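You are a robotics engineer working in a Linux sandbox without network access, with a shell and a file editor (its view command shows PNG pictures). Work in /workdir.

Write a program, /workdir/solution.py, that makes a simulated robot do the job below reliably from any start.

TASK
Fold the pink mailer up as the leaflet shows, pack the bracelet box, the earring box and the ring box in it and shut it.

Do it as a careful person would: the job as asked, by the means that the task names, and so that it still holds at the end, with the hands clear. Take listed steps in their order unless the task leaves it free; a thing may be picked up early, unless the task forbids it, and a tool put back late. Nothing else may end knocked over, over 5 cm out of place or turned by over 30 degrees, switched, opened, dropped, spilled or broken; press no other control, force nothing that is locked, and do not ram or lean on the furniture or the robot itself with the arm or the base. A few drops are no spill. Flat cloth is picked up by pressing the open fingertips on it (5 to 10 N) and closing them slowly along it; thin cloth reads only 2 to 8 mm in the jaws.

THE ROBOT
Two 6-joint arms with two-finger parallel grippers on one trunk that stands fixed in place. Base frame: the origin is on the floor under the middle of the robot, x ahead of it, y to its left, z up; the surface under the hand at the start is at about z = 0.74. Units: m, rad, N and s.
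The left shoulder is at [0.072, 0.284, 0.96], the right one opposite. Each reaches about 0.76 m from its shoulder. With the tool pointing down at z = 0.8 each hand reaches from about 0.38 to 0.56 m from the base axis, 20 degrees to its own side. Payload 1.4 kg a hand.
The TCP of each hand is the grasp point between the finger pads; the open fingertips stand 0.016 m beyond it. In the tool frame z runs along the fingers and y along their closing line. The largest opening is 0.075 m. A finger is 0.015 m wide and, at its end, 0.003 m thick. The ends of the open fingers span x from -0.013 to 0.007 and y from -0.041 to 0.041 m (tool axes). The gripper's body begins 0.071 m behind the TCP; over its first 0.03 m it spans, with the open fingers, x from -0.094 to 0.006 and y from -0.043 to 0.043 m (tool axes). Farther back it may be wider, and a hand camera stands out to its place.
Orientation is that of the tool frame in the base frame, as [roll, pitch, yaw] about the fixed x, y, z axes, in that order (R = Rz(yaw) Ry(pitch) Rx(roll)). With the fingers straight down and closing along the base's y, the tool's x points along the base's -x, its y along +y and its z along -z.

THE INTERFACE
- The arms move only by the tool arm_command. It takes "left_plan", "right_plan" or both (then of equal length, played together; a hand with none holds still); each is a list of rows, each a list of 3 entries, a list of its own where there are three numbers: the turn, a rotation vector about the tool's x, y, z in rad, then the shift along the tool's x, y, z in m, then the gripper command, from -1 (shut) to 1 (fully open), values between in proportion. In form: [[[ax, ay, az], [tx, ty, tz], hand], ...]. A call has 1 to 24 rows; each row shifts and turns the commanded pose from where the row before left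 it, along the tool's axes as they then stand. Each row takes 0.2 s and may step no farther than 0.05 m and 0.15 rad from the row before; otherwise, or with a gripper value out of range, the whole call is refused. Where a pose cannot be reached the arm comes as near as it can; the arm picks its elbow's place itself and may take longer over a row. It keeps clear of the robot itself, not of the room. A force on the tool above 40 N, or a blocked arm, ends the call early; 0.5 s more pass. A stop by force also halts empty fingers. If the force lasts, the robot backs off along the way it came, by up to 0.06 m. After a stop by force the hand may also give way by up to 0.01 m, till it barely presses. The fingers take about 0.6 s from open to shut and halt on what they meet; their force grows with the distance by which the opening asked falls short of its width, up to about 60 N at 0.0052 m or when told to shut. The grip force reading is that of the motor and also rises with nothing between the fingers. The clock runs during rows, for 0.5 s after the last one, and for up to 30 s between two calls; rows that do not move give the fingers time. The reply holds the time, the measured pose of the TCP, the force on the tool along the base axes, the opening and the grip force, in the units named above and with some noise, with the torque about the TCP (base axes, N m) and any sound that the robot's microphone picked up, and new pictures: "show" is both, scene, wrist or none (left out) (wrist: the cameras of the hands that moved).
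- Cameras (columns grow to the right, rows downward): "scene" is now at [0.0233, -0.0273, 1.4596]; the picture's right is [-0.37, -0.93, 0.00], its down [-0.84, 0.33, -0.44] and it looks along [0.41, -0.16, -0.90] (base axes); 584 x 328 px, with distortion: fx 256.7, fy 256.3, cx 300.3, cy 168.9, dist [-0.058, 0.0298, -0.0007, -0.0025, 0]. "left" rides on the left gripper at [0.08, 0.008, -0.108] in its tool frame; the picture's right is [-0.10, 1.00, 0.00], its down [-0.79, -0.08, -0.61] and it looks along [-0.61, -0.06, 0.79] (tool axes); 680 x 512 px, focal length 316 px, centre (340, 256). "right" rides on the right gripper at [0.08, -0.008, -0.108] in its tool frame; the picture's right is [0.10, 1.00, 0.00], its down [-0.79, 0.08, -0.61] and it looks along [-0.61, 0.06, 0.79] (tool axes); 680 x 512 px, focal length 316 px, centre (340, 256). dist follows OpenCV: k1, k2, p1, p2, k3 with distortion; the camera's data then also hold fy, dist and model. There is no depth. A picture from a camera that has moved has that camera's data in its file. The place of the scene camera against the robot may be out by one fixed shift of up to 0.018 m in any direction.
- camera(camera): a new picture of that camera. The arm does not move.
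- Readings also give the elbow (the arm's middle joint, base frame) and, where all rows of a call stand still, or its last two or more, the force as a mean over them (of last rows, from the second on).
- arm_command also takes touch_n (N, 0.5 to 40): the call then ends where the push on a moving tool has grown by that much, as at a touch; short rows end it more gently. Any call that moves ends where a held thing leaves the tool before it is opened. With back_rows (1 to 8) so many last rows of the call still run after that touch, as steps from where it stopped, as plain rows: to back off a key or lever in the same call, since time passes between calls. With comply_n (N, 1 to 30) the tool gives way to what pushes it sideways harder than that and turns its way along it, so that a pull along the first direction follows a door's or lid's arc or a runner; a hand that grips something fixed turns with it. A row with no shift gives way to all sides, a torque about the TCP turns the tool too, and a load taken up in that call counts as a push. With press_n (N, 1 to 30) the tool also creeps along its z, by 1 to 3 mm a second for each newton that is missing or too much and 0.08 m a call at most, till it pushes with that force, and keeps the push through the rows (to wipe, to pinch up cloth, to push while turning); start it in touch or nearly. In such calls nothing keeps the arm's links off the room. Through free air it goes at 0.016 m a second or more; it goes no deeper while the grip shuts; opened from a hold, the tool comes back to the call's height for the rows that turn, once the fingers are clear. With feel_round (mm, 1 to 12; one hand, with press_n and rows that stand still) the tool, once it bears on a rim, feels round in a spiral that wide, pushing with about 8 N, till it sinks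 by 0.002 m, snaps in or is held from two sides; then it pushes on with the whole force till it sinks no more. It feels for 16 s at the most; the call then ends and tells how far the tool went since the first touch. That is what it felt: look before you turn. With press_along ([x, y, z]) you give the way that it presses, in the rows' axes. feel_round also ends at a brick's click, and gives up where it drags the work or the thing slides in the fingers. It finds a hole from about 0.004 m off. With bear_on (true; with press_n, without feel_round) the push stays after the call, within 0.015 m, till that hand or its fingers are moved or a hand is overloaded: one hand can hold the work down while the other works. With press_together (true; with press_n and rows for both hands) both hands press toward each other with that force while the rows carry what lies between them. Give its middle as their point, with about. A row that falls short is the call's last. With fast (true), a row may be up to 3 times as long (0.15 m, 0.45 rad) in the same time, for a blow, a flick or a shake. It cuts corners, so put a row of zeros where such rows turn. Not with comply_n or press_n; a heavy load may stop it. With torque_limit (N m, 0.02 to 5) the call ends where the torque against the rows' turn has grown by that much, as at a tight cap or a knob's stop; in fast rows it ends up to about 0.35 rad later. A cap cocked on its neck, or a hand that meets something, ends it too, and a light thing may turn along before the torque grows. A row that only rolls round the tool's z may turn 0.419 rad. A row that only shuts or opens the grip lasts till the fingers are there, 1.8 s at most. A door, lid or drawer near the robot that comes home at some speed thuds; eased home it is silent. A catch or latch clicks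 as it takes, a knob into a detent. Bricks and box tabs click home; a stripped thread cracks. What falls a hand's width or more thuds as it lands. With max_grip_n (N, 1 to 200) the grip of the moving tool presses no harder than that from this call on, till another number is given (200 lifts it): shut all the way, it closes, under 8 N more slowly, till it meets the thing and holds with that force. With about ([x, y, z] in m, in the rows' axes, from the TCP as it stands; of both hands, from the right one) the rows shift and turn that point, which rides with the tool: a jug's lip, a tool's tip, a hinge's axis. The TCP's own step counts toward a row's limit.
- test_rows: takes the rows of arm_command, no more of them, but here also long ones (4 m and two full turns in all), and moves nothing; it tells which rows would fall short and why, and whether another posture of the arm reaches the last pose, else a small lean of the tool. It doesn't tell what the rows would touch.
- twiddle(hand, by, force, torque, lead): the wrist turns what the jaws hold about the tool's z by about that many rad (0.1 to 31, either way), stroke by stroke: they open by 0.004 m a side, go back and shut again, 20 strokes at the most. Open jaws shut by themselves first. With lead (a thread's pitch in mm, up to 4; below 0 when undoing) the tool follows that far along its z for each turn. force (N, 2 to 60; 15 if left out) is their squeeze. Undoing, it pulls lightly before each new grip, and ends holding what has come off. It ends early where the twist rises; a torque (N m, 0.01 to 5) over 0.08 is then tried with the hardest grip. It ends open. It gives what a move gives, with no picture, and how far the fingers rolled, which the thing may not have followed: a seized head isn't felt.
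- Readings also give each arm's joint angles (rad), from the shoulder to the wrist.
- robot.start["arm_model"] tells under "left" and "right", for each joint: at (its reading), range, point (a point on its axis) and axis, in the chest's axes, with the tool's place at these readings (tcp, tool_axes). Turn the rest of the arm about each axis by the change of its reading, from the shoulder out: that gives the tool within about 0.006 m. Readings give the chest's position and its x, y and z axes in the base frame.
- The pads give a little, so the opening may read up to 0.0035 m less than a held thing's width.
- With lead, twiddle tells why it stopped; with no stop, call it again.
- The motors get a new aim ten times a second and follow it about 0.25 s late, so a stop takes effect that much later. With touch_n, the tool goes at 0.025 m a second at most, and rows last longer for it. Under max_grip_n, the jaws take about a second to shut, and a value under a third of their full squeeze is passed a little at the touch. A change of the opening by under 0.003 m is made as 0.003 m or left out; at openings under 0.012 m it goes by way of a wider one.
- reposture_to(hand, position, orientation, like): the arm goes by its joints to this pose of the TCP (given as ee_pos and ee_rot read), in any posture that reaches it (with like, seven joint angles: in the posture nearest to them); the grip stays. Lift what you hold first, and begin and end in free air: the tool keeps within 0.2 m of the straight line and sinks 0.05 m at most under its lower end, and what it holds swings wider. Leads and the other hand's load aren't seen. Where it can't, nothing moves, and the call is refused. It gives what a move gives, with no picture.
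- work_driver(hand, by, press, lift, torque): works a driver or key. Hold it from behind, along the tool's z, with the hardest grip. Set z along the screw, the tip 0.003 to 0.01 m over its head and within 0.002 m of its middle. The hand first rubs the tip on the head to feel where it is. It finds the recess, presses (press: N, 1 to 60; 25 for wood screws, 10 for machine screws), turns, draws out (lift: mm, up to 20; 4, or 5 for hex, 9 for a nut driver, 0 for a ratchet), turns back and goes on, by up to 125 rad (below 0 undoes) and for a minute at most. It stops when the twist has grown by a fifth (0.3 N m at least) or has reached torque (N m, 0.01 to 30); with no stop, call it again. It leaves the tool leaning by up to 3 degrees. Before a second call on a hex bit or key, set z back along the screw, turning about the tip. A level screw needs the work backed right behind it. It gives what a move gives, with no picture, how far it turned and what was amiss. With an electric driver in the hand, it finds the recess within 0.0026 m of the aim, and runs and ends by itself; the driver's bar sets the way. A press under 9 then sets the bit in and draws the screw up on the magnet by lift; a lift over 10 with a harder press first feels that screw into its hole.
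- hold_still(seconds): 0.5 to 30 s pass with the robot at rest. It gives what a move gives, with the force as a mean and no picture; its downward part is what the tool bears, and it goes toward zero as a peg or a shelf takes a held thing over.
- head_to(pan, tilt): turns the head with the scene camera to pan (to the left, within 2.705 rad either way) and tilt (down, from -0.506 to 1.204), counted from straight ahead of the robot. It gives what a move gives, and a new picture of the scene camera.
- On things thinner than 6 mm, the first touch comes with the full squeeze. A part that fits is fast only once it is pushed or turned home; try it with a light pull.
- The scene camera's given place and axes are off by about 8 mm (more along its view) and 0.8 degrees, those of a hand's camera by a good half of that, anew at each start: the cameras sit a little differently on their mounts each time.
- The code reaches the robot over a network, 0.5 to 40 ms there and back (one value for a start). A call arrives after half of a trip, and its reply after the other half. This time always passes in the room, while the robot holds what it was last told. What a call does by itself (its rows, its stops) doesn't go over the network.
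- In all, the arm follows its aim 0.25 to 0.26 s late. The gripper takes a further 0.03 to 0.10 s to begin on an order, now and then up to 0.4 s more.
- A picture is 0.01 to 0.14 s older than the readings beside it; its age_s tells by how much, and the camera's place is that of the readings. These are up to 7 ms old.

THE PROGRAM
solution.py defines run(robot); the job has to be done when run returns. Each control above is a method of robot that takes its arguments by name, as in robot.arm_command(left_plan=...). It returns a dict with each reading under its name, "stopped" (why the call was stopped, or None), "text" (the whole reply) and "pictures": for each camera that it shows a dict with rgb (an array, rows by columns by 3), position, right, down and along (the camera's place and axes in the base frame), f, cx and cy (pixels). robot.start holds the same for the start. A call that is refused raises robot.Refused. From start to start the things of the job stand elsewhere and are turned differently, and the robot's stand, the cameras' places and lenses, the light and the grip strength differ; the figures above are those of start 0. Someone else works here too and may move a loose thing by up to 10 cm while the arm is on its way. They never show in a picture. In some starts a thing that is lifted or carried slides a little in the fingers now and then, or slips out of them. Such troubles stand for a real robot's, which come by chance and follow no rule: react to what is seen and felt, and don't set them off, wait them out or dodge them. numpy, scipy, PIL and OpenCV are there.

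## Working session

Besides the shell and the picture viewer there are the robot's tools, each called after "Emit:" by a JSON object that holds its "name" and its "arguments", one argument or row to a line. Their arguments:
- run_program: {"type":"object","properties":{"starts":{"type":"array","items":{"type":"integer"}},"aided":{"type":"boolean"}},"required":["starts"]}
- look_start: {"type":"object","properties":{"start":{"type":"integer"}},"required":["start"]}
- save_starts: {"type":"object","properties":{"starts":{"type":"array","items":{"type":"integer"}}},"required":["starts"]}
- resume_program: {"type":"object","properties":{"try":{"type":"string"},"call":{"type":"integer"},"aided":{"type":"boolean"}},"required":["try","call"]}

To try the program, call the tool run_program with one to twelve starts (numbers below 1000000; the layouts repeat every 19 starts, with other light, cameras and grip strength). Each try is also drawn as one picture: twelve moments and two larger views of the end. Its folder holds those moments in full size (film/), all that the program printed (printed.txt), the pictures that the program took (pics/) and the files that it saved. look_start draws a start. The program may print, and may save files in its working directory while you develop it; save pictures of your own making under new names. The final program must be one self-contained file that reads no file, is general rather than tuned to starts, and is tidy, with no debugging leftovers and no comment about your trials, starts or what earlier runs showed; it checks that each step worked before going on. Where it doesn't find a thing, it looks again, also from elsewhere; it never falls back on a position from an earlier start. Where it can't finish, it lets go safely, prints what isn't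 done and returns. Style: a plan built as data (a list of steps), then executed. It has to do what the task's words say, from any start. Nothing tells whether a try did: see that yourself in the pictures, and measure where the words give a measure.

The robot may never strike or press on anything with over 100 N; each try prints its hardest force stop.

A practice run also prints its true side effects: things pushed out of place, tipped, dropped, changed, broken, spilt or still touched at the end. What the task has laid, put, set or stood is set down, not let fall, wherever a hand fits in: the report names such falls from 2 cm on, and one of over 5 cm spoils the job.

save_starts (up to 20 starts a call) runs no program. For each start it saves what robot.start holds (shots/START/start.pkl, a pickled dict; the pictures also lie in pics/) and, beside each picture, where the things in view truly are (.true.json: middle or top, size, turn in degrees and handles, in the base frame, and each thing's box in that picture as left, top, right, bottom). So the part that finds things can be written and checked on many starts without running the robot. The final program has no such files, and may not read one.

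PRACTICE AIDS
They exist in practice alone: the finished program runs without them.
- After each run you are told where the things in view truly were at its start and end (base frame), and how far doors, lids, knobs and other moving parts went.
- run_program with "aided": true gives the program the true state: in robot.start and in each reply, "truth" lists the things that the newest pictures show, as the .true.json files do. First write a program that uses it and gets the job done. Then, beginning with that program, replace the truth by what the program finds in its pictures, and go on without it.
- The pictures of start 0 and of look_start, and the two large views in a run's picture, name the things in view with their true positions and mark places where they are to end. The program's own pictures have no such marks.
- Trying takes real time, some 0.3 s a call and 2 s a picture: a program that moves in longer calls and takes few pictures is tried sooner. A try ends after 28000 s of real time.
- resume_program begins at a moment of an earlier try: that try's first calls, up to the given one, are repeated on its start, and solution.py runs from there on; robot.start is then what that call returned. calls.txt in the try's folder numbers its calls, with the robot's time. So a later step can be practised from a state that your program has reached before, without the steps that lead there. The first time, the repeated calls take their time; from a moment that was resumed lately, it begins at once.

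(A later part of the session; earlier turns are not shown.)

```bash
cd /workdir/dev; cat devlib.py; cat panels.py
```

```text
# ================= development harness
import re, pickle, base64, sys, time
np.set_printoptions(precision=1,suppress=True,linewidth=200)
LOG=[]
STD=('time_s','_ee_','_wrist_force','_torque','_width','_grip_force','_joint angles','_elbow','chest','head pan','joints allow','still pressing','stops so far','mean force')
def extra(o): return ' | '.join(l[:130] for l in o['text'].split('\n') if not any(s in l.split(':')[0] for s in STD))
SHORT={'left':'L','right':'R','front':'f','back':'b','ear':'e','wall':'','outer':'o','inner':'i','top':'t','lid':'lid','wing':'w','tuck':'tuck','flap':''}
def angles(o):
    T=o.get('truth',[])
    return ' '.join(sorted('%s=%.0f'%(''.join(SHORT[w] for w in t['name'].split()[2:]).replace('lidw','w'),t['now']) for t in T if 'now' in t and abs(t['now'])>1.5))+''.join(' M%.0f,%.0f,%.0f %.0f t%.0f'%(*(1e3*np.array(t['centre'])),t['yaw']+90,t['tilt']) for t in T if t['name']=='pink mailer')
KP={'left inner wall':(0,191.1),'right inner wall':(0,-191.1),'left wall top':(0,157.8),'right wall top':(0,-157.8),'left front ear':(-85.6,114.9),'right front ear':(-85.6,-114.9),'left back ear':(85.6,114.9),'right back ear':(85.6,-114.9),'front wall':(-86.5,0),'back wall':(87.3,0),'left outer wall':(0,124),'right outer wall':(0,-124)}
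def true_mailer(o):
    d={t['name']:t for t in o['truth']}
    if 'pink mailer' not in d: return None
    m=d['pink mailer'];A=[0];B=[complex(*m['centre'][:2])*1e3]
    for k,v in {'left outer wall':93.3j,'right outer wall':-93.3j,'front wall':-56.6,'back wall':56.6}.items():
        if 'pink mailer '+k in d: A.append(v);B.append(complex(*d['pink mailer '+k]['pivot'][:2])*1e3)
    a=np.array(A,complex);b=np.array(B);r=((b-b.mean())*(a-a.mean()).conj()).sum()+2e4*np.exp(1j*np.radians(m['yaw']+90));r/=abs(r);c=b.mean()-r*a.mean()
    return on_table(c.real,c.imag,np.degrees(np.angle(r)))
def attitude(rot):
    axis=np.cross(-UP,rot[:,2]);lean=unit(axis)*np.degrees(np.arctan2(np.linalg.norm(axis),-rot[2,2]));x=exp_rot(-lean)@rot[:,0]
    return vec(*lean[:2],np.degrees(np.arctan2(-x[1],-x[0])))
def from_attitude(a): return exp_rot(vec(*a[:2],0))@rz(a[2])@DOWN
class Rig:
    def __init__(s,robot):
        s.robot=robot; s.mailer=on_table(0,0,0); s.quiet=False; s.tips={}; s.aims={}; s.angle={}
        s.L,s.R=s.arms=[Arm(k,robot.start) for k in('left','right')] if STATE is None else pickle.loads(base64.b64decode(STATE))[0]
        s.local=robot.start.get('local')
        if s.local: s.mailer=true_mailer(robot.start)
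        if STATE is not None:
            s.mailer=pickle.loads(base64.b64decode(STATE))[1]
            for a in s.arms: a.take(robot.start)
    def call(s,name,after=None,**kw):
        o=getattr(s.robot,name)(**kw)
        if 'left_ee_pos' in o:
            for a in s.arms: a.take(o)
        if after: after(o)
        s.angle.update({t['name'][12:]:t['now'] for t in o.get('truth',[]) if 'now' in t and o.get('pictures')})
        d={k:v for k,v in o.items() if k not in('pictures','arm_model')}
        d['cams']={c:{a:b for a,b in p.items() if a!='rgb'} for c,p in o.get('pictures',{}).items()}
        LOG.append(d); s.save(); return o
    def save(s):
        if s.local: return
        LOG[-1]['state']=[{k:(dict(at=v.at,rot=v.rot) if isinstance(v,Pose) else v) for k,v in a.__dict__.items()} for a in s.arms],dict(at=s.mailer.at,rot=s.mailer.rot)
        pickle.dump(LOG,open('log.pkl','wb'))
    def poses(s,ways,step,twist):
        """way: list of (point in mailer frame, rot in mailer frame, tool point, opening, force)"""
        out={a:[] for a in ways};Q={a:a.joints for a in ways};OP={a:a.opening for a in ways}
        for a in ways: s.aims.setdefault(a,(a.corrected(a.told,a.joints),np.zeros(3)))
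        for j in range(max(map(len,ways.values()))):
            seg={};n=1
            for arm,way in ways.items():
                w=way[j] if j<len(way) else None
                if w is None: continue
                cur,f0=s.aims[arm];p,rot,tp,o2=w[:4]; f=s.mailer.rot@np.array(w[4],float) if len(w)>4 else np.zeros(3); tp=np.array(tp,float); OP[arm]=OP[arm] if o2 is None else o2
                rot=cur.rot if rot is None else s.mailer.rot@rot
                p0=cur@tp; p=p0 if p is None else s.mailer@p; a=attitude(rot)-attitude(cur.rot);seg[arm]=cur,f0,f,tp,p0,p,a
                n=int(max(n,np.ceil((np.linalg.norm(p-p0)+np.radians(np.linalg.norm(a))*np.linalg.norm(tp))/step-1e-3),np.ceil((np.linalg.norm(a))/twist-1e-3),np.ceil(np.linalg.norm(f-f0)/6)))
            for arm in ways:
                if arm not in seg: out[arm]+=[(out[arm][-1][0] if out[arm] else arm.told,OP[arm])]*n;continue
                cur,f0,f,tp,p0,p,a=seg[arm]
                for i in range(1,n+1):
                    R=from_attitude(attitude(cur.rot)+a*i/n); g=Pose(p0+(p-p0)*i/n-R@tp,R)
                    q,e=arm.solve(g,Q[arm]);Q[arm]=q
                    if e>1: print('   IK miss',arm.side,round(e),q,j);assert e<25
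                    _,P,A=arm.chain(q);dq=np.degrees(np.cross(A,(g@tp-P)/1e3)@(f0+(f-f0)*i/n)/KJ)
                    out[arm].append((arm.chain(q+dq)[0],OP[arm]))
                s.aims[arm]=g,f; s.tips[arm]=(tp,s.mailer.inverse()@p)
        return out
    def move(s,ways,step=30,twist=7,show=None,tag='',**kw):
        P=s.poses(ways,step,twist);aims={a:s.aims[a] for a in ways};n=len(next(iter(P.values())))
        nxt=0
        while nxt<n:
            i=nxt;nxt=i+24;args=dict(kw)
            for a in P:
                rows=[]
                for pose,op in P[a][i:i+24]:
                    d=a.told.inverse()@pose; rows.append([np.radians(log_rot(d.rot)).tolist(),(d.at/1e3).tolist(),float(op/37.5-1)]); a.told,a.opening=pose,op
                args[a.side+'_plan']=rows
                if 'press_n' in kw: args['press_along']=(a.told.rot.T@kw.get('press_along',-UP)).tolist()
            if show and i+24>=n: args['show']=show
            def after(o):
                for a in s.arms:
                    if o['stopped']: a.told=a.read; s.aims.pop(a,None); a.stale=True; s.stops=getattr(s,'stops',0)+1
            o=s.call('arm_command',after,**args); ex=extra(o)
            if not s.quiet and (i+24>=n or o['stopped']) or ex:
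                line='%d %s'%(len(LOG)+BASE,tag)
                for a in P:
                    tp,goal=s.tips.get(a,(vec(0,0,16),0)); at=s.mailer.inverse()@(a.pose@tp)
                    I=lambda v:','.join('%d'%round(x) for x in v);line+=' %s(%s) e(%s) F(%s) w%.0f'%(a.side[0],I(at),I(at-goal),I(s.mailer.rot.T@a.force),a.width)
                print(line,angles(o) if 'show' in args or s.local else '',ex,s.local.contacts() if s.local else '')
            if o['stopped'] and 'held thing left' in ex and not kw.get('carrying'):
                nxt=min(n-1,i+int(re.search(r'in row (\d+)',ex).group(1))-1);s.aims.update(aims);s.stops_=getattr(s,'stops_',0)+1
                if s.stops_<40: continue
            if o['stopped'] or 'out of reach' in ex:
                if 'out of reach' in ex and not s.local: raise Trouble('short')
                break
        return o
    def resync(s,*arms):
        for a in arms:
            a.told=a.read;a.stale=False;s.aims.pop(a,None);t=time.time()
            o=s.call('reposture_to',hand=a.side,position=(a.told.at/1e3).tolist(),orientation=Rotation.from_matrix(a.told.rot).as_euler('xyz').tolist(),like=np.insert(np.radians(a.joints),2,0).tolist())
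    def go(s,arm,*way,**kw): return s.move({arm:way},**kw)
    def track(s):
        o=s.robot.reply() if s.local else s.look()
        if true_mailer(o): s.mailer=true_mailer(o)
        s.angle.update({t['name'][12:]:t['now'] for t in o['truth'] if 'now' in t})
    def look(s,cam='scene',track=True):
        o=s.call('camera',camera=cam); print(len(LOG)+BASE,'look',angles(o))
        if track and 'dry' not in o and true_mailer(o): s.mailer=true_mailer(o); s.save()
        return o
    def calibrate(s):
        s.mailer=true_mailer(s.robot.start); s.quiet=True
        blank=s.mailer; c=blank@(40,0,0); s.mailer=on_table(min(c[0],380),c[1]/3,0)
        park=lambda a:((-120,a.sign*380,240),DOWN,TIP,75)
        s.move({a:[park(a)] for a in s.arms})
        for a in s.arms:
            g=a.sign;sights=[]
            for p,tilt,lean,roll in [((0,60,150),0,0,0),((20,120,110),40,-10,0),((-40,60,130),10,-25,-70),((-10,30,130),0,0,-30),((-20,60,120),25,-5,70),((-30,80,100),30,-30,10)]:
                o=s.go(a,(vec(*p)*(1,g,1),ry(lean)@rx(-g*tilt)@rz(g*roll)@DOWN,TIP,75),None,show='wrist')
                if 'dry' in o: continue
                v=View(o['pictures'][a.side]); f=camera_from_blank(v,blank.inverse()@a.camera(a.pose))
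                if f is None: print('no fit');continue
                sights.append((v,a.read,a.joints,a.width,*f,find_fingertips(v,v.project(fingertips(a.width),a.mount))))
                r=a.calibrate(sights,blank)
            print(a.side,'cal',len(sights) and round(r,2),a.errors)
            s.go(a,park(a))
        s.mailer=blank; s.quiet=False; s.save()
TIP=vec(0,0,16)
def finger(side,w,x=0): return vec(x,side*w/2,16)
def park(g,*arms): g.move({a:[(g.mailer.inverse()@vec(250,a.sign*380,960),g.mailer.rot.T@DOWN,TIP,75)] for a in arms},step=40)
def bye(g): g.robot.head_to(pan=2.5,tilt=0)
def press(g,spots,N,tag='press'):
    """spots: arm -> (point, rot, tool point, opening); lowers each till it bears N; gives the depths"""
    at=lambda d:{a:[(vec(*w[0])-d[a]*UP,*w[1:]),None,None] for a,w in spots.items()}
    q=g.quiet;g.quiet=True
    g.move(at({a:-6 for a in spots}),step=20);free={a:a.force[2] for a in spots};depth={a:N/3-1 for a in spots}
    for i in range(5):
        g.move(at(depth),step=4);F={a:a.force[2]-free[a] for a in spots}
        off=[a for a in spots if not N-2.5<F[a]<N+4]
        if not off: break
        for a in off: depth[a]+=np.clip((N-F[a])/3,-3,3)
    g.quiet=q;print(len(LOG)+BASE,tag,i,*['%s d%.1f F%.0f z%.1f'%(a.side[0],depth[a],F[a],(g.mailer.inverse()@(a.pose@spots[a][2]))[2]-spots[a][0][2]) for a in spots])
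    return depth
def tip_at(g,a,tp=TIP): return g.mailer.inverse()@(a.pose@tp)
STAGES,TWIST,PN=((14,8),(44,14)),4,17
def pinch(g,arm,c,u,T0,r,phi=42,a=5,grip=8,show=None,N=18,lean=-1.2):
    u=vec(*u,0);c=vec(*c,3)-a*u;B=int(np.sign(T0[:,1]@u));k=np.cross(u,UP)
    T=lambda phi: turn(k,phi)@T0
    w=min(75,r+a+6);A=lambda w: finger(-B,w);up=-T0[:,2];c=c+6*abs(T0[2,0])*UP;c0=c
    def say(tag):
        p,q=tip_at(g,arm,finger(-B,arm.width))-c0,tip_at(g,arm,finger(B,arm.width))-c0
        print('  ',len(LOG)+BASE,tag,'A %.1f z%.1f B %.1f z%.1f w-r %.1f F %.0f %.0f'%(p@u-a,p[2],q@u-a-r,q[2],arm.width-r,g.mailer.rot.T@arm.force@u,arm.force[2]),'tq %.2f'%(g.mailer.rot@k@LOG[-1].get(arm.side+'_torque',vec(0,0,0))),'grip %.0f'%LOG[-1][arm.side+'_grip_force'])
    g.go(arm,(c+40*up,T(lean),A(w),w),tag='above')
    c=c-UP*press(g,{arm:(c,T(lean),A(w),w)},N)[arm];say('press')
    if show: g.go(arm,None,show=show)
    g.go(arm,(c,None,A(w),0),tag='shut',max_grip_n=grip);g.go(arm,None,None,None);say('shut')
    ok=arm.width>r-1
    if ok:
        c=c+u*(w-r-a)/2;w=r+a
        g.go(arm,(c,T(4),A(w),0),twist=.45,tag='ease',max_grip_n=grip);say('ease')
        for f,F in STAGES:
            g.go(arm,(c-f/20*UP,T(f),A(w),0),twist=TWIST,tag='roll',show=show,max_grip_n=F);say('roll %d %s'%(f,angles(LOG[-1]).split('M')[0] if show else ''))
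            if arm.width<r-6: phi=f;break
    else: phi=0
    global PINCHED;PINCHED=phi>20
    g.go(arm,(c,None,A(w),75),None,None,(c+12*UP,None,A(w),75),(c+35*up,T(phi/3),A(w),75),(c+60*up,T(0),A(w),75),tag='off',max_grip_n=200)
def grasp_side(g,P,show=None):
    s=P.sign;n=P.side;i0=g.angle.get(n+' inner wall',16);R=aim(s,180,90,50);low=min(finger(1,30),finger(-1,30),key=lambda f:(R@f)[2])
    p=vec(0,arc((0,s*161),(0,s),57.8,i0)[1],7);at=unfold({n+' outer wall':2,n+' wall top':6,n+' inner wall':32})[n+' inner wall']@(0,s*200,1.5)
    g.go(P,(p+(0,s*25,50),R,low,30),(p+(0,s*12,0),R,low,30),tag='at')
    g.go(P,(p-(0,s*7,0),R,low,30),(at,R,TIP,30),step=8,tag='in')
    g.go(P,(at,R,TIP,0),None,max_grip_n=40,tag='grip',show=show);g.grasp=P,at,R,p,low
def carry(g,M1,show=None):
    P,at,R,p,low=g.grasp;M0=g.mailer;D=M0.change_to(M1);k=int(np.ceil(np.linalg.norm(D[:3])/15+np.linalg.norm(D[3:])/4))
    g.go(P,*[(q@at,q.rot@R,TIP,0) for q in(M0.inverse()@M0.nudged(D*i/k) for i in range(1,k+1))],tag='carry',show=show);g.mailer=M1
def release_side(g):
    P,at,R,p,low=g.grasp;s=P.sign
    g.go(P,(at,R,TIP,30),(p-(0,s*5,0),R,low,30),(p+(0,s*14,0),R,low,30),(p+(0,s*25,60),R,low,30),max_grip_n=200,step=12,tag='off')

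def face(c,u,roll,r,th,w,down=0,pitch=0,off=0):
    u=vec(*u,0);c=vec(*c,1.5-down);k=np.cross(u,UP);d=turn(k,th)@u
    return (c+r*d+off*np.cross(k,d),turn(k,th-90)@rz(roll)@ry(-pitch)@DOWN,TIP,w)
def now(o,name):
    return next((t['now'] for t in o.get('truth',[]) if t['name']=='pink mailer '+name),None)
KJ=vec(100,250,100,20,17,10)
def load(g,a):
    """force at the tool point from the joints' lag, mailer axes"""
    q=a.joints.copy()
    for _ in range(6):
        b,P,A=a.chain(q);q=q+np.linalg.solve(np.r_[np.radians(np.cross(A,b.at-P)).T,A.T],b.change_to(a.told))
    b,P,A=a.chain(a.joints);J=np.cross(A,(b@g.tips[a][0]-P)/1e3);tau=KJ*np.radians(q-a.joints);W=1/vec(1,2,1.5,.2,.15,.1)
    return g.mailer.rot.T@np.linalg.lstsq(J*W[:,None],tau*W,rcond=None)[0]
def aim(s,cam,az,tilt):
    """hand of side s: camera toward azimuth cam, then leaning by tilt toward azimuth az (90 = outward, 180 = to the robot)"""
    return turn(rz(s*az)@vec(0,1,0),tilt)@rz(s*cam-180)@DOWN
def arc(c,u,r,a,off=0):
    u=vec(*u,0);a=np.radians(a)
    return vec(*c,1.5)+r*(np.cos(a)*u+np.sin(a)*UP)+off*(np.sin(a)*u-np.cos(a)*UP)
def ip(a,*pairs): return float(np.interp(a,pairs[::2],pairs[1::2]))

def nrm(u,a,F,radial=0):
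    """force along the panel's normal at fold angle a, plus some toward the crease"""
    u=vec(*u,0);a=np.radians(a);return F*(np.cos(a)*UP-np.sin(a)*u)-radial*(np.cos(a)*u+np.sin(a)*UP)
def moment(a,length,rest=0):
    peak=max(a,rest/.58+10.5);return .11*length*(10.5+.075*(peak-10.5))*np.clip((a-rest)/(peak-rest),0,1)

def against(name,angles,point,rot,force=(0,0,0),opening=0,finger_side=0):
    """a fingertip against the outer face of a panel, at a point of the flat blank"""
    P=unfold(angles)[name];n=rot.T@P.rot[:,2]
    tip=finger(finger_side,opening+3) if finger_side else TIP
    return (P@(*point,-6*abs(n[0])-(1.5 if finger_side else 3)*abs(n[1])),rot,tip,opening,P.rot@np.array(force,float))
def hold(g,H,x,y,T,N=12,brace=(0,0)):
    up=-T[:,2];p=vec(x,y,3+6*abs(T[2,0])+3*abs(T[2,1]));q=g.quiet;g.quiet=True
    g.go(H,(p+80*up,T,TIP,0),(p+10*up+6*UP,T,TIP,0),(p+4*UP,T,TIP,0),(p+UP,T,TIP,0,(0,0,-5)),None);g.quiet=q
    bear(g,H,N,brace);g.held=(H,p,T)
def bear(g,H,N,brace=(0,0),rows=9):
    _,P,A=H.chain(H.joints);J=np.cross(A,(H.pose@TIP-P)/1e3);f=g.mailer.rot@vec(*brace,-1)
    d=unit(unit(J.T@(J@f/KJ))+FF*unit(f))
    g.go(H,*[None]*rows,press_n=float(N*d@f),press_along=d,bear_on=True,tag='hold')
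FF=1
def unhold(g):
    H,p,T=g.held;g.held=None;q=g.quiet;g.quiet=True;g.go(H,(p+18*UP,T,TIP,0),(p+15*UP-35*T[:,2],T,TIP,0),(p+65*UP-35*T[:,2],T,TIP,0));g.resync(H);g.quiet=q
# ---------------------------------------------------------------- the mailer's panels
# name: (parent, a point of its crease, the way it points when flat, outline when flat)
def sheet(x0, x1, y0, y1):
    return [(x0, y0), (x1, y0), (x1, y1), (x0, y1)]


def mailer_panels():
    ear = [(59.3, 89.8), (114.7, 89.8), (112.7, 117), (99, 141.5), (62, 141.5), (59.3, 138.5)]
    wing = [(120, 81.7), (219.7, 81.7), (201.6, 133.3), (165.8, 133.2), (153.6, 126.1), (140.4, 116.5),
            (129.3, 105.7), (122.2, 94.4)]
    tuck = [(227.4, 77), (261.3, 77), (270.6, 73.6), (277.1, 67.7), (281.1, 58.6)]
    panels = {'base': (None, (0, 0), (1, 0), sheet(-56.6, 56.6, -93.3, 93.3)),
              'front wall': ('base', (-56.6, 0), (-1, 0), sheet(-116.8, -56.6, -89.8, 89.8)),
              'back wall': ('base', (56.6, 0), (1, 0), sheet(56.6, 117.5, -89.8, 89.8)),
              'lid': ('back wall', (117.5, 0), (1, 0), sheet(117.5, 227.4, -81.7, 81.7)),
              'tuck flap': ('lid', (227.4, 0), (1, 0), tuck + [(x, -y) for x, y in tuck[::-1]])}
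    for side, s in (('left', 1), ('right', -1)):
        for name, parent, crease, outline in (
                ('front ear', 'front wall', (-87, 89.8), [(-x, y) for x, y in ear]),
                ('back ear', 'back wall', (87, 89.8), ear),
                ('lid wing', 'lid', (170, 81.7), wing),
                ('outer wall', 'base', (0, 93.3), sheet(-57.4, 57.4, 93.3, 154.3)),
                ('wall top', side + ' outer wall', (0, 154.3), sheet(-53.7, 53.7, 154.3, 161)),
                ('inner wall', side + ' wall top', (0, 161), [(-53.7, 161), (53.7, 161), (50.7, 218.8), (-50.7, 218.8)])):
            panels[side + ' ' + name] = (parent, (crease[0], s * crease[1]), (0, s), [(x, s * y) for x, y in outline])
    return {name: (parent, vec(*crease, CARD / 2), vec(*way, 0), np.array(outline, float))
            for name, (parent, crease, way, outline) in panels.items()}


PANELS = mailer_panels()


def unfold(angles):
    """Each panel's pose in the mailer's frame, for these crease angles."""
    poses = {}
    for name, (parent, crease, way, _) in PANELS.items():
        rot = turn(np.cross(way, UP), angles.get(name, 0.0))
        poses[name] = poses[parent] @ Pose(crease - rot @ crease, rot) if parent else Pose((0, 0, 0), np.eye(3))
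    return poses
```

```bash
cd /workdir/dev; cat folds.py
```

```text
SHOW='both'
def sweep(g,P,T,stops,by=10,tag='to',step=10):
    last=stops[0]
    for top in stops[1:]:
        n=max(1,round(abs(top-last)/by));W=[T(a) for a in np.linspace(last,top,n+1)[1:]];ways={P:W}
        g.move(ways,step=step,tag='%s%d'%(tag,top),show=SHOW);last=top

BT=135
def dwell(g,t=9):
    g.call('hold_still',seconds=t)
    if not g.quiet: g.look(track=False)
def under_lid(g,P,deep):
    s=P.sign;S=aim(s,180,90,54)
    g.go(P,((182,s*160,70),S,TIP,0),((182,s*145,5),S,TIP,0),((182,s*112,5),S,TIP,0),tag='under',step=20)
    g.go(P,((181,s*110,22),aim(s,180,90,68),TIP,0),((180,s*100,34),aim(s,180,90,80),TIP,0),((179,s*deep,36),None,TIP,0),step=8,tag='in',show=SHOW)
def front_crease(g,P,H):
    s=P.sign
    hold(g,H,-92,s*-40,aim(-s,90,90,35),15)
    under_lid(g,P,75)
    def A(a):
        U={'front wall':a,'back wall':a/8,'lid':a/30};W=unfold(U)['front wall'].inverse();R=aim(s,180,90,80)
        return (W@against('lid',U,(180,s*ip(a,9,75,30,65)),W.rot.T@R)[0],R,TIP,0)
    sweep(g,P,A,(9,58),4,'A',15);sweep(g,P,A,(58,9),6,'A',25)
    g.go(P,((180,s*100,22),aim(s,180,90,68),TIP,0),((182,s*150,20),None,TIP,0),tag='out');unhold(g)
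def back_fold(g,P,H):
    s=P.sign
    hold(g,H,-12,s*-15,aim(-s,90,132,34),17)
    under_lid(g,P,62)
    def T(a,f=1):
        r=ip(a,20,125,60,75,130,64)
        return against('back wall',{'back wall':a},(56.6+r,s*62),aim(s,180,ip(a,30,90,90,85,130,90),ip(a,30,80,60,72)),(0,0,f*(.6+moment(a,180)/r)))
    sweep(g,P,T,(18,50,90,BT),7,'to');dwell(g);sweep(g,P,lambda a:T(a,0),(BT,70),15,'back',20)
    g.go(P,(T(70)[0]+(10,s*100,0),None,TIP,0),tag='out');unhold(g)
def wing_pinch(g,P):
    pinch(g,P,(184,P.sign*81.7),(0,P.sign),aim(P.sign,180,180,10),51.6,show=SHOW)
def front_fold(g,P,H):
    s=P.sign;Y=s*FY;a0=g.angle.get('front wall',22)
    hold(g,H,FX,-s*HY,aim(-s,*HA),17)
    def T(a,f=1):
        F=f*moment(a,180,a0)/ip(a,60,60,85,48);R=aim(s,PC,ip(a,20,160,90,135),ip(a,20,22,90,40))
        p,_,_,_,n=against('front wall',{'front wall':a},(-56.6-48,Y),R,(0,0,F));k=ip(a,20,1,80,0)
        edge=arc((-56.6,Y),(-1,0),60,a)+(0,0,-min(15,60*np.sin(np.radians(a))-5))
        return (p+k*(edge-p),R,TIP,0,n+(f*ip(a,20,1,40,2.5,100,1.5),0,0))
    p,S=T(a0)[:2]
    g.go(P,(p+(-12,0,90),S,TIP,0),(p+(-12,0,0),S,TIP,0),tag='at',show=SHOW)
    sweep(g,P,T,(a0-8,45,90,FT),8);dwell(g);sweep(g,P,lambda a:T(a,0),(FT,68),15,'back',20)
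    g.go(P,(T(68)[0]+(-15,s*30,60),None,TIP,0),tag='out')
FX,FY,FT,HY,HA,PC=12,32,148,22,(120,100,32),90
def ear_fold(g,P,H,end,top=163):
    s=P.sign;e=1 if end=='back' else -1;wall=end+' wall';ear='%s %s ear'%(P.side,end);w0=g.angle[wall];b0=g.angle.get(ear,0)
    def T(b,f=1):
        r=ip(b,0,42,60,41);F=f*moment(b,55,b0)/r;w=w0+ip(b,0,3,40,14,90,8)*(90-w0)/22
        R=aim(s,ip(b,0,255,60,240),ip(b,0,105,100,120,160,130),40) if e>0 else aim(s,265,ip(b,0,60,80,85),40)
        return against(ear,{wall:w,ear:b},(e*(56.6+ip(b,0,24,60,18,160,12)),s*(89.8+r)),R,(0,0,F))
    p,S=T(b0-25)[:2]
    g.go(P,(p+(0,s*50,50),S,TIP,0),(p+(0,s*25,2),S,TIP,0),(p+(0,0,2),S,TIP,0),tag='at',show=SHOW)
    sweep(g,P,T,(b0-25,45,90,top),12);dwell(g);sweep(g,P,lambda b:T(b,0),(top,75),20,'back',20)
    g.go(P,(T(75)[0]+(0,s*50,70),None,TIP,0),tag='out',show=SHOW)
def side_pinch(g,P):
    s=P.sign;pinch(g,P,(0,s*161),(0,s),aim(s,180,180,0),57.8,show=SHOW)
PT=10
def ear_press(g,H):
    s=H.sign;R=aim(s,264,90,40);b0=g.angle['back wall'];ear=H.side+' back ear'
    def T(w,lift=0,N=0,pull=0):
        p=unfold({'back wall':w,ear:86})[ear]@(112,s*(89.8+ED),1.5)
        return (vec(p[0],s*(74-N*.4),p[2]+4+lift),R,TIP,0,(-pull,0,-N))
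    g.go(H,T(b0,70),T(b0,8),tag='over',show=SHOW)
    g.go(H,T(b0),T(b0,0,10),T(80,0,10,1),T(88,0,10,1),None,step=4,tag='load',show=SHOW)
    g.pressed=T;bear(g,H,10,rows=3)
ED=25
def ear_release(g,H):
    T=g.pressed;g.go(H,T(86,0,2),T(82,5),T(82,20),T(82,80),tag='rel',show=SHOW);g.resync(H)
EW=89
def ready(g,*arms,show=None):
    g.move({a:[((-10,a.sign*200,130),None,TIP,None),((-10,a.sign*215,150),aim(a.sign,180,90,25),TIP,None)] for a in arms},step=40,show=show)
    g.resync(*[a for a in arms if getattr(a,'stale',0)])
def ear_turn(g,P,H,top=145):
    s=P.sign;ear=P.side+' front ear';w0=g.angle['front wall'];R0=np.array([(0,-s,0),(0,0,-s),(1,0,0)],float).T
    def T(b,w,op=0,lift=0,f=0):
        U=unfold({'front wall':w,ear:b})[ear]
        return (U@(-56.6-30-lift,s*(89.8+26),1.5),U.rot@R0,TIP,op)
    hold(g,H,0,-s*132,aim(-s,100,95,20),10)
    g.go(P,T(18,w0+1,44,70),T(18,w0+1,44,0),tag='over',show=SHOW)
    g.go(P,T(18,w0+1,0),None,None,max_grip_n=30,tag='grip',show=SHOW)
    g.go(P,T(60,85),T(100,85),T(top,85),step=10,tag='turn',show=SHOW);dwell(g)
    g.go(P,T(110,86),T(88,86),step=10,tag='back',show=SHOW)
    g.go(P,T(88,86,24),None,None,T(88,86,24,60),max_grip_n=200,tag='off',show=SHOW)
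EN=14


PALM=vec(6,0,-62)
def side_path(g,P):
    s=P.sign;n=P.side;i0=g.angle.get(n+' inner wall',15)
    def T(a):
        """a: direction of the inner wall, 0 flat, 270 home"""
        o=ip(a,i0,0,60,30,105,60,150,88,170,90);t=ip(a,i0,0,60,7,105,12,150,20,170,24);A={n+' outer wall':o,n+' wall top':t,n+' inner wall':a-o-t}
        lean=ip(a,30,54,100,45,150,25,200,18,240,3);R=turn((1,0,0),-s*lean)@ry(-ip(a,30,0,150,25,215,48))@DOWN
        rho=ip(a,30,50,100,44);F=ip(a,i0,0,60,1.5,170,2);X=ip(a,100,-6,200,20)
        at=lambda w:against(n+' inner wall',A,(X,s*(161+rho)),R,(0,0,F),w,-s)
        return at(min(ip(a,70,0,140,75),max(0,(96.3+ip(a,170,16,200,3)-abs(at(0)[0][1]))/np.cos(np.radians(lean))-3) if a>150 else 99))
    return T,i0
def side_raise(g,P,H):
    s=P.sign;T,i0=side_path(g,P);hold(g,H,-5,-s*35,aim(-s,100,95,27),10)
    S=T(i0)[1];p=vec(-6,s*224,5)
    g.go(P,(p+(0,s*10,60),S,TIP,0),(p,S,TIP,0),(p-(0,s*14,0),S,TIP,0,(0,-s,0)),step=15,tag='at',show=SHOW)
    sweep(g,P,T,(i0+5,105,170),8)
def side_close(g,P,release=None):
    s=P.sign;T,_=side_path(g,P);sweep(g,P,T,(174,236),6,step=5)
    Q=ry(-48)@DOWN;at=lambda z:vec(-38,s*89.5,z)
    g.go(P,(at(71),Q,PALM,None),(at(71),Q,PALM,0),None,None,None,max_grip_n=30,tag='squeeze',show=SHOW)
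    if release: release()
    for attempt in range(3):
        g.go(P,(at(71),Q,PALM,15),None,(at(66),Q,PALM,15),None,tag='fork')
        g.go(P,(at(66),Q,PALM,0),None,None,None,None,max_grip_n=9,tag='close',show=SHOW)
        for F in(14,22,28,33,37):
            o=g.go(P,(at(64),Q,PALM,0,(0,0,-F)),None,tag='F%d'%F,show=SHOW)
            if 'click' in o['text'] or o['stopped'] or P.force[2]>31: break
        g.go(P,(at(69),Q,PALM,0))
        if 'click' in o['text']: break
    g.go(P,(at(69),Q,PALM,50),None,None,(at(150),Q,PALM,50),tag='up',max_grip_n=200,show=SHOW)
    if 'click' not in o['text']: raise Trouble('no click')


def in_plane(s,gamma,cam):
    """tool axes in a panel's flat frame: fingers in its plane, gamma from the lid's length toward side s; cam +1 outward, -1 inward"""
    a=np.radians(gamma);z=-vec(np.cos(a),s*np.sin(a),0);x=cam*vec(-np.sin(a),s*np.cos(a),0)
    return np.c_[x,np.cross(z,x),z]
def lid_frame(name,lid,**kw):
    return unfold({'back wall':90,'lid':lid,name:kw.get('a',lid)})[name]
LU=-6
def braced(w,at,force):
    p,R,tp,op=w[:4];return (at,R,tp+R.T@(at-p),op,force)
def flat_grip(P,lid,a=0,op=0,out=0):
    s=P.sign;U=lid_frame(P.side+' lid wing',lid,a=a);R=in_plane(s,72,1)
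    return (U@(vec(117.5+38,s*(81.7-18),1.5)-out*R[:,2]),U.rot@R,TIP,op)
def lid_hold(g,H):
    l0=g.angle.get('lid',-16);a0=g.angle.get(H.side+' lid wing',0)
    g.go(H,flat_grip(H,l0,a0,50,110),flat_grip(H,l0,0,50),flat_grip(H,l0),None,flat_grip(H,LU),tag='hold',max_grip_n=200,show=SHOW)
    g.holding=H,flat_grip(H,LU)
def both(g,P,ways,**kw):
    H,w=g.holding;return g.move({P:ways,H:[x and braced(w,x[0],-np.array(x[4] if len(x)>4 else (0,0,0),float)) for x in ways]},**kw)
def held_error(g,P,w):
    H,h=g.holding;return Pose(h[0]-h[1]@h[2],h[1])@(H.pose.inverse()@(P.pose@w[2]))-w[0]
SG,SL,WI,WT=62,68,30,157
def wing_push(P,lid,a,R,w=0,f=1,off=0,a0=0):
    s=P.sign;W=lid_frame(P.side+' lid wing',lid,a=a);side=int(np.sign(R[2,1]))*bool(w);r=ip(a,0,37,120,34)
    p=W@(117.5+SL,s*(81.7+r),-1-3*np.sin(np.radians(np.clip(a,0,180)))-4*(a<30))
    return (p+off,lid_frame('lid',LU).rot@R,finger(side,w),w,W.rot[:,2]*f*moment(a,100,a0)/r)
def wing_crease(g,P):
    s=P.sign;R=in_plane(s,SG,-1);U=lid_frame('lid',LU);side=-int(np.sign(R[2,1]));a0=g.angle.get(P.side+' lid wing',0)
    def staple(w,out=0,F=0): return (U@(117.5+SL,s*(81.7-WI+out),-max(0,w-16)/3),U.rot@R,finger(side,w),w,(0,-s*F,0))
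    T=lambda a,*k,**kw:wing_push(P,LU,a,R,*k,a0=a0,**kw)
    g.go(P,T(0,0,0,(32,s*90,20)),T(0,0,0,(32,s*5,0)),tag='at',show=SHOW)
    g.go(P,*[T(a,ip(a,20,0,80,56),.8) for a in np.linspace(-10,125,12)],step=10,tag='fold',show=SHOW)
    g.go(P,staple(38,3,4),staple(26,0,4),None,step=4,tag='staple',max_grip_n=200,show=SHOW)
    e=held_error(g,P,staple(26));w=3.4+(WI-s*e[1])*np.tan(np.radians(180-WT));print('   e',e,w)
    g.go(P,staple(w,0,3),None,tag='staple',show=SHOW);dwell(g)
    g.go(P,staple(34,0,2),staple(44,30),staple(44,85),tag='off',show=SHOW)
TB,TG,TS,WB=108,32,116,110
def jaws(P,lid,b,psi,depth,F=0):
    """fingertips on the lid and on the tuck flap, the hand pitched like a lid at psi"""
    tan=lambda a:np.tan(np.radians(a));A=depth*tan(lid-psi)+1.7;B=depth*tan(psi+180-lid-b)+1.7;Q=lid_frame('lid',psi).rot
    p=lid_frame('lid',lid)@(227.4,P.sign*-2,1.5)+Q@(6*np.sin(np.radians(TG))-depth,0,(B-A)/2)
    return (p,Q@in_plane(P.sign,TG,1),TIP,A+B,Q@(-F,0,0))
def tuck_push(P,b,w=0,f=.9,off=0,b0=0):
    s=P.sign;U=lid_frame('lid',LU);lean=ip(b,0,12,100,0);R=ry(-lean)@U.rot@in_plane(s,ip(b,0,45,100,TG),1);side=int(np.sign((U.rot.T@R)[2,1]));W=lid_frame('tuck flap',LU,a=b)
    r=ip(b,0,41,120,38);p=W@(227.4+r,s*ip(b,0,5,100,-2),-1-3*np.sin(np.radians(np.clip(b,0,180)))-3*(b<30))
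    return (p+off,R,finger(side,w),w,W.rot[:,2]*f*moment(b,154,b0)/r)
def tuck_crease(g,P):
    s=P.sign;T=lambda *k,**kw:tuck_push(P,*k,**kw)
    g.go(P,((40,s*190,190),aim(s,180,90,40),TIP,0),T(0,0,0,(35,s*130,30)),T(0,0,0,(35,s*20,0)),tag='at',show=SHOW)
    g.go(P,*[T(b,ip(b,20,0,80,58)) for b in np.linspace(-12,TB,11)],None,step=10,tag='fold',show=SHOW)
    g.go(P,T(80,58,0),T(50,58,0),T(50,58,0,(0,s*20,35)),T(50,58,0,(0,s*150,35)),tag='back',show=SHOW)
def wing_grip(P,a,op=0,out=0):
    s=P.sign;U=lid_frame(P.side+' lid wing',LU,a=a);R=in_plane(s,78,1)
    return (U@(vec(117.5+45,s*(81.7+24),1.5)-out*R[:,2]),U.rot@R,TIP,op)
def wing_turn(g,P):
    g.go(P,flat_grip(P,LU,0,20),wing_grip(P,0,20),wing_grip(P,0),None,tag='regrip',max_grip_n=40,show=SHOW)
    g.go(P,*[wing_grip(P,b) for b in np.linspace(25,WB,8)],tag='turn',show=SHOW);dwell(g)
    g.go(P,wing_grip(P,90),wing_grip(P,63),tag='back',show=SHOW)
def tuck_take(g,P,H):
    s=P.sign;b0=g.angle.get('tuck flap',60);T=lambda b,f=.5,off=0:tuck_push(P,b,62,f,off,b0)
    g.go(P,((60,s*190,170),aim(s,180,90,40),TIP,0),T(b0-10,0,(0,s*140,35)),T(b0-10,0,(0,s*10,25)),T(b0-10,0),tag='at',show=SHOW)
    g.go(P,*[T(b) for b in np.linspace(b0,105,5)],jaws(P,LU,TS,LU,17,2),step=8,tag='take',show=SHOW)
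    g.go(H,wing_grip(H,63,24),wing_grip(H,63,24,60),max_grip_n=200,tag='let',show=SHOW)
def backstop(g,P):
    s=P.sign;R=aim(s,180,90,60);at=lambda x,y,z=35:((x,s*y,z),R,TIP,0)
    g.go(P,at(40,170,90),at(85,130),at(80,55),at(66.5,55),step=20,tag='stop',show=SHOW)
    return lambda:g.go(P,at(80,55),at(85,150,60),tag='unstop')
WP,LE,LT=98,36,72
def lid_close(g,P,H):
    """P holds the last wing in while the hand on the tuck flap lowers the lid"""
    s=P.sign;R=in_plane(s,60,1);T=lambda a,w=0,f=.5,*k,lid=LU,**kw:wing_push(P,lid,a,R,w,f,*k,a0=62,**kw)
    g.go(P,((-10,s*175,140),aim(s,180,120,65),TIP,0),T(62,0,0,(5,s*50,0)),T(62,0,0,(5,s*15,0)),tag='at',show=SHOW)
    g.go(P,*[T(a) for a in np.linspace(62,WP,5)],step=10,tag='fold',show=SHOW)
    ls=np.linspace(LU,LE,8)[1:];J=lambda l:jaws(H,l,TS,ip(l,LU,LU,12,LU,LE,LE-28,LT,LT-32),ip(l,LU,17,LE,22),2)
    g.move({P:[T(WP,lid=l) for l in ls],H:[J(l) for l in ls]},step=10,tag='enter',show=SHOW)
    g.go(P,T(WP,0,0,(0,s*20,0),lid=LE),T(WP,0,0,(0,s*50,20),lid=LE),tag='leave',show=SHOW)
    off=backstop(g,P)
    g.go(H,J(45),J(55),step=6,tag='down',show=SHOW)
    g.go(H,J(63),J(LT),step=6,tag='tuck',show=SHOW)
    def D(lid,psi,F=3,up=0):
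        Q=in_plane(H.sign,TG,1);p=lid_frame('lid',lid)@(227.4-24,H.sign*-2,-3)
        return (p+(0,0,up),lid_frame('lid',psi).rot@Q,finger(-int(np.sign(Q[2,1])),46),46,(0,0,-F))
    g.go(H,D(LT,20),D(80,10),D(86,6),D(91,6,5),None,step=6,tag='shut',show=SHOW)
    g.go(H,D(92,6,12),None,step=6,tag='press',show=SHOW);dwell(g);off()
    g.go(H,D(90,6,0,5),D(90,6,0,70),step=15,tag='up',show=SHOW)
def drag(g,P,M1):
    s=P.sign;Q=aim(s,180,180,28);at=vec(-12,s*90,38);up=-Q[:,2]
    g.go(P,(at+70*up,Q,TIP,40),(at,Q,TIP,40),(at,Q,TIP,0),None,max_grip_n=25,tag='grip');g.grasp=P,at,Q,0,0;carry(g,M1)
    g.go(P,(at,Q,TIP,40),(at+70*up,Q,TIP,40),max_grip_n=200,tag='off')
```

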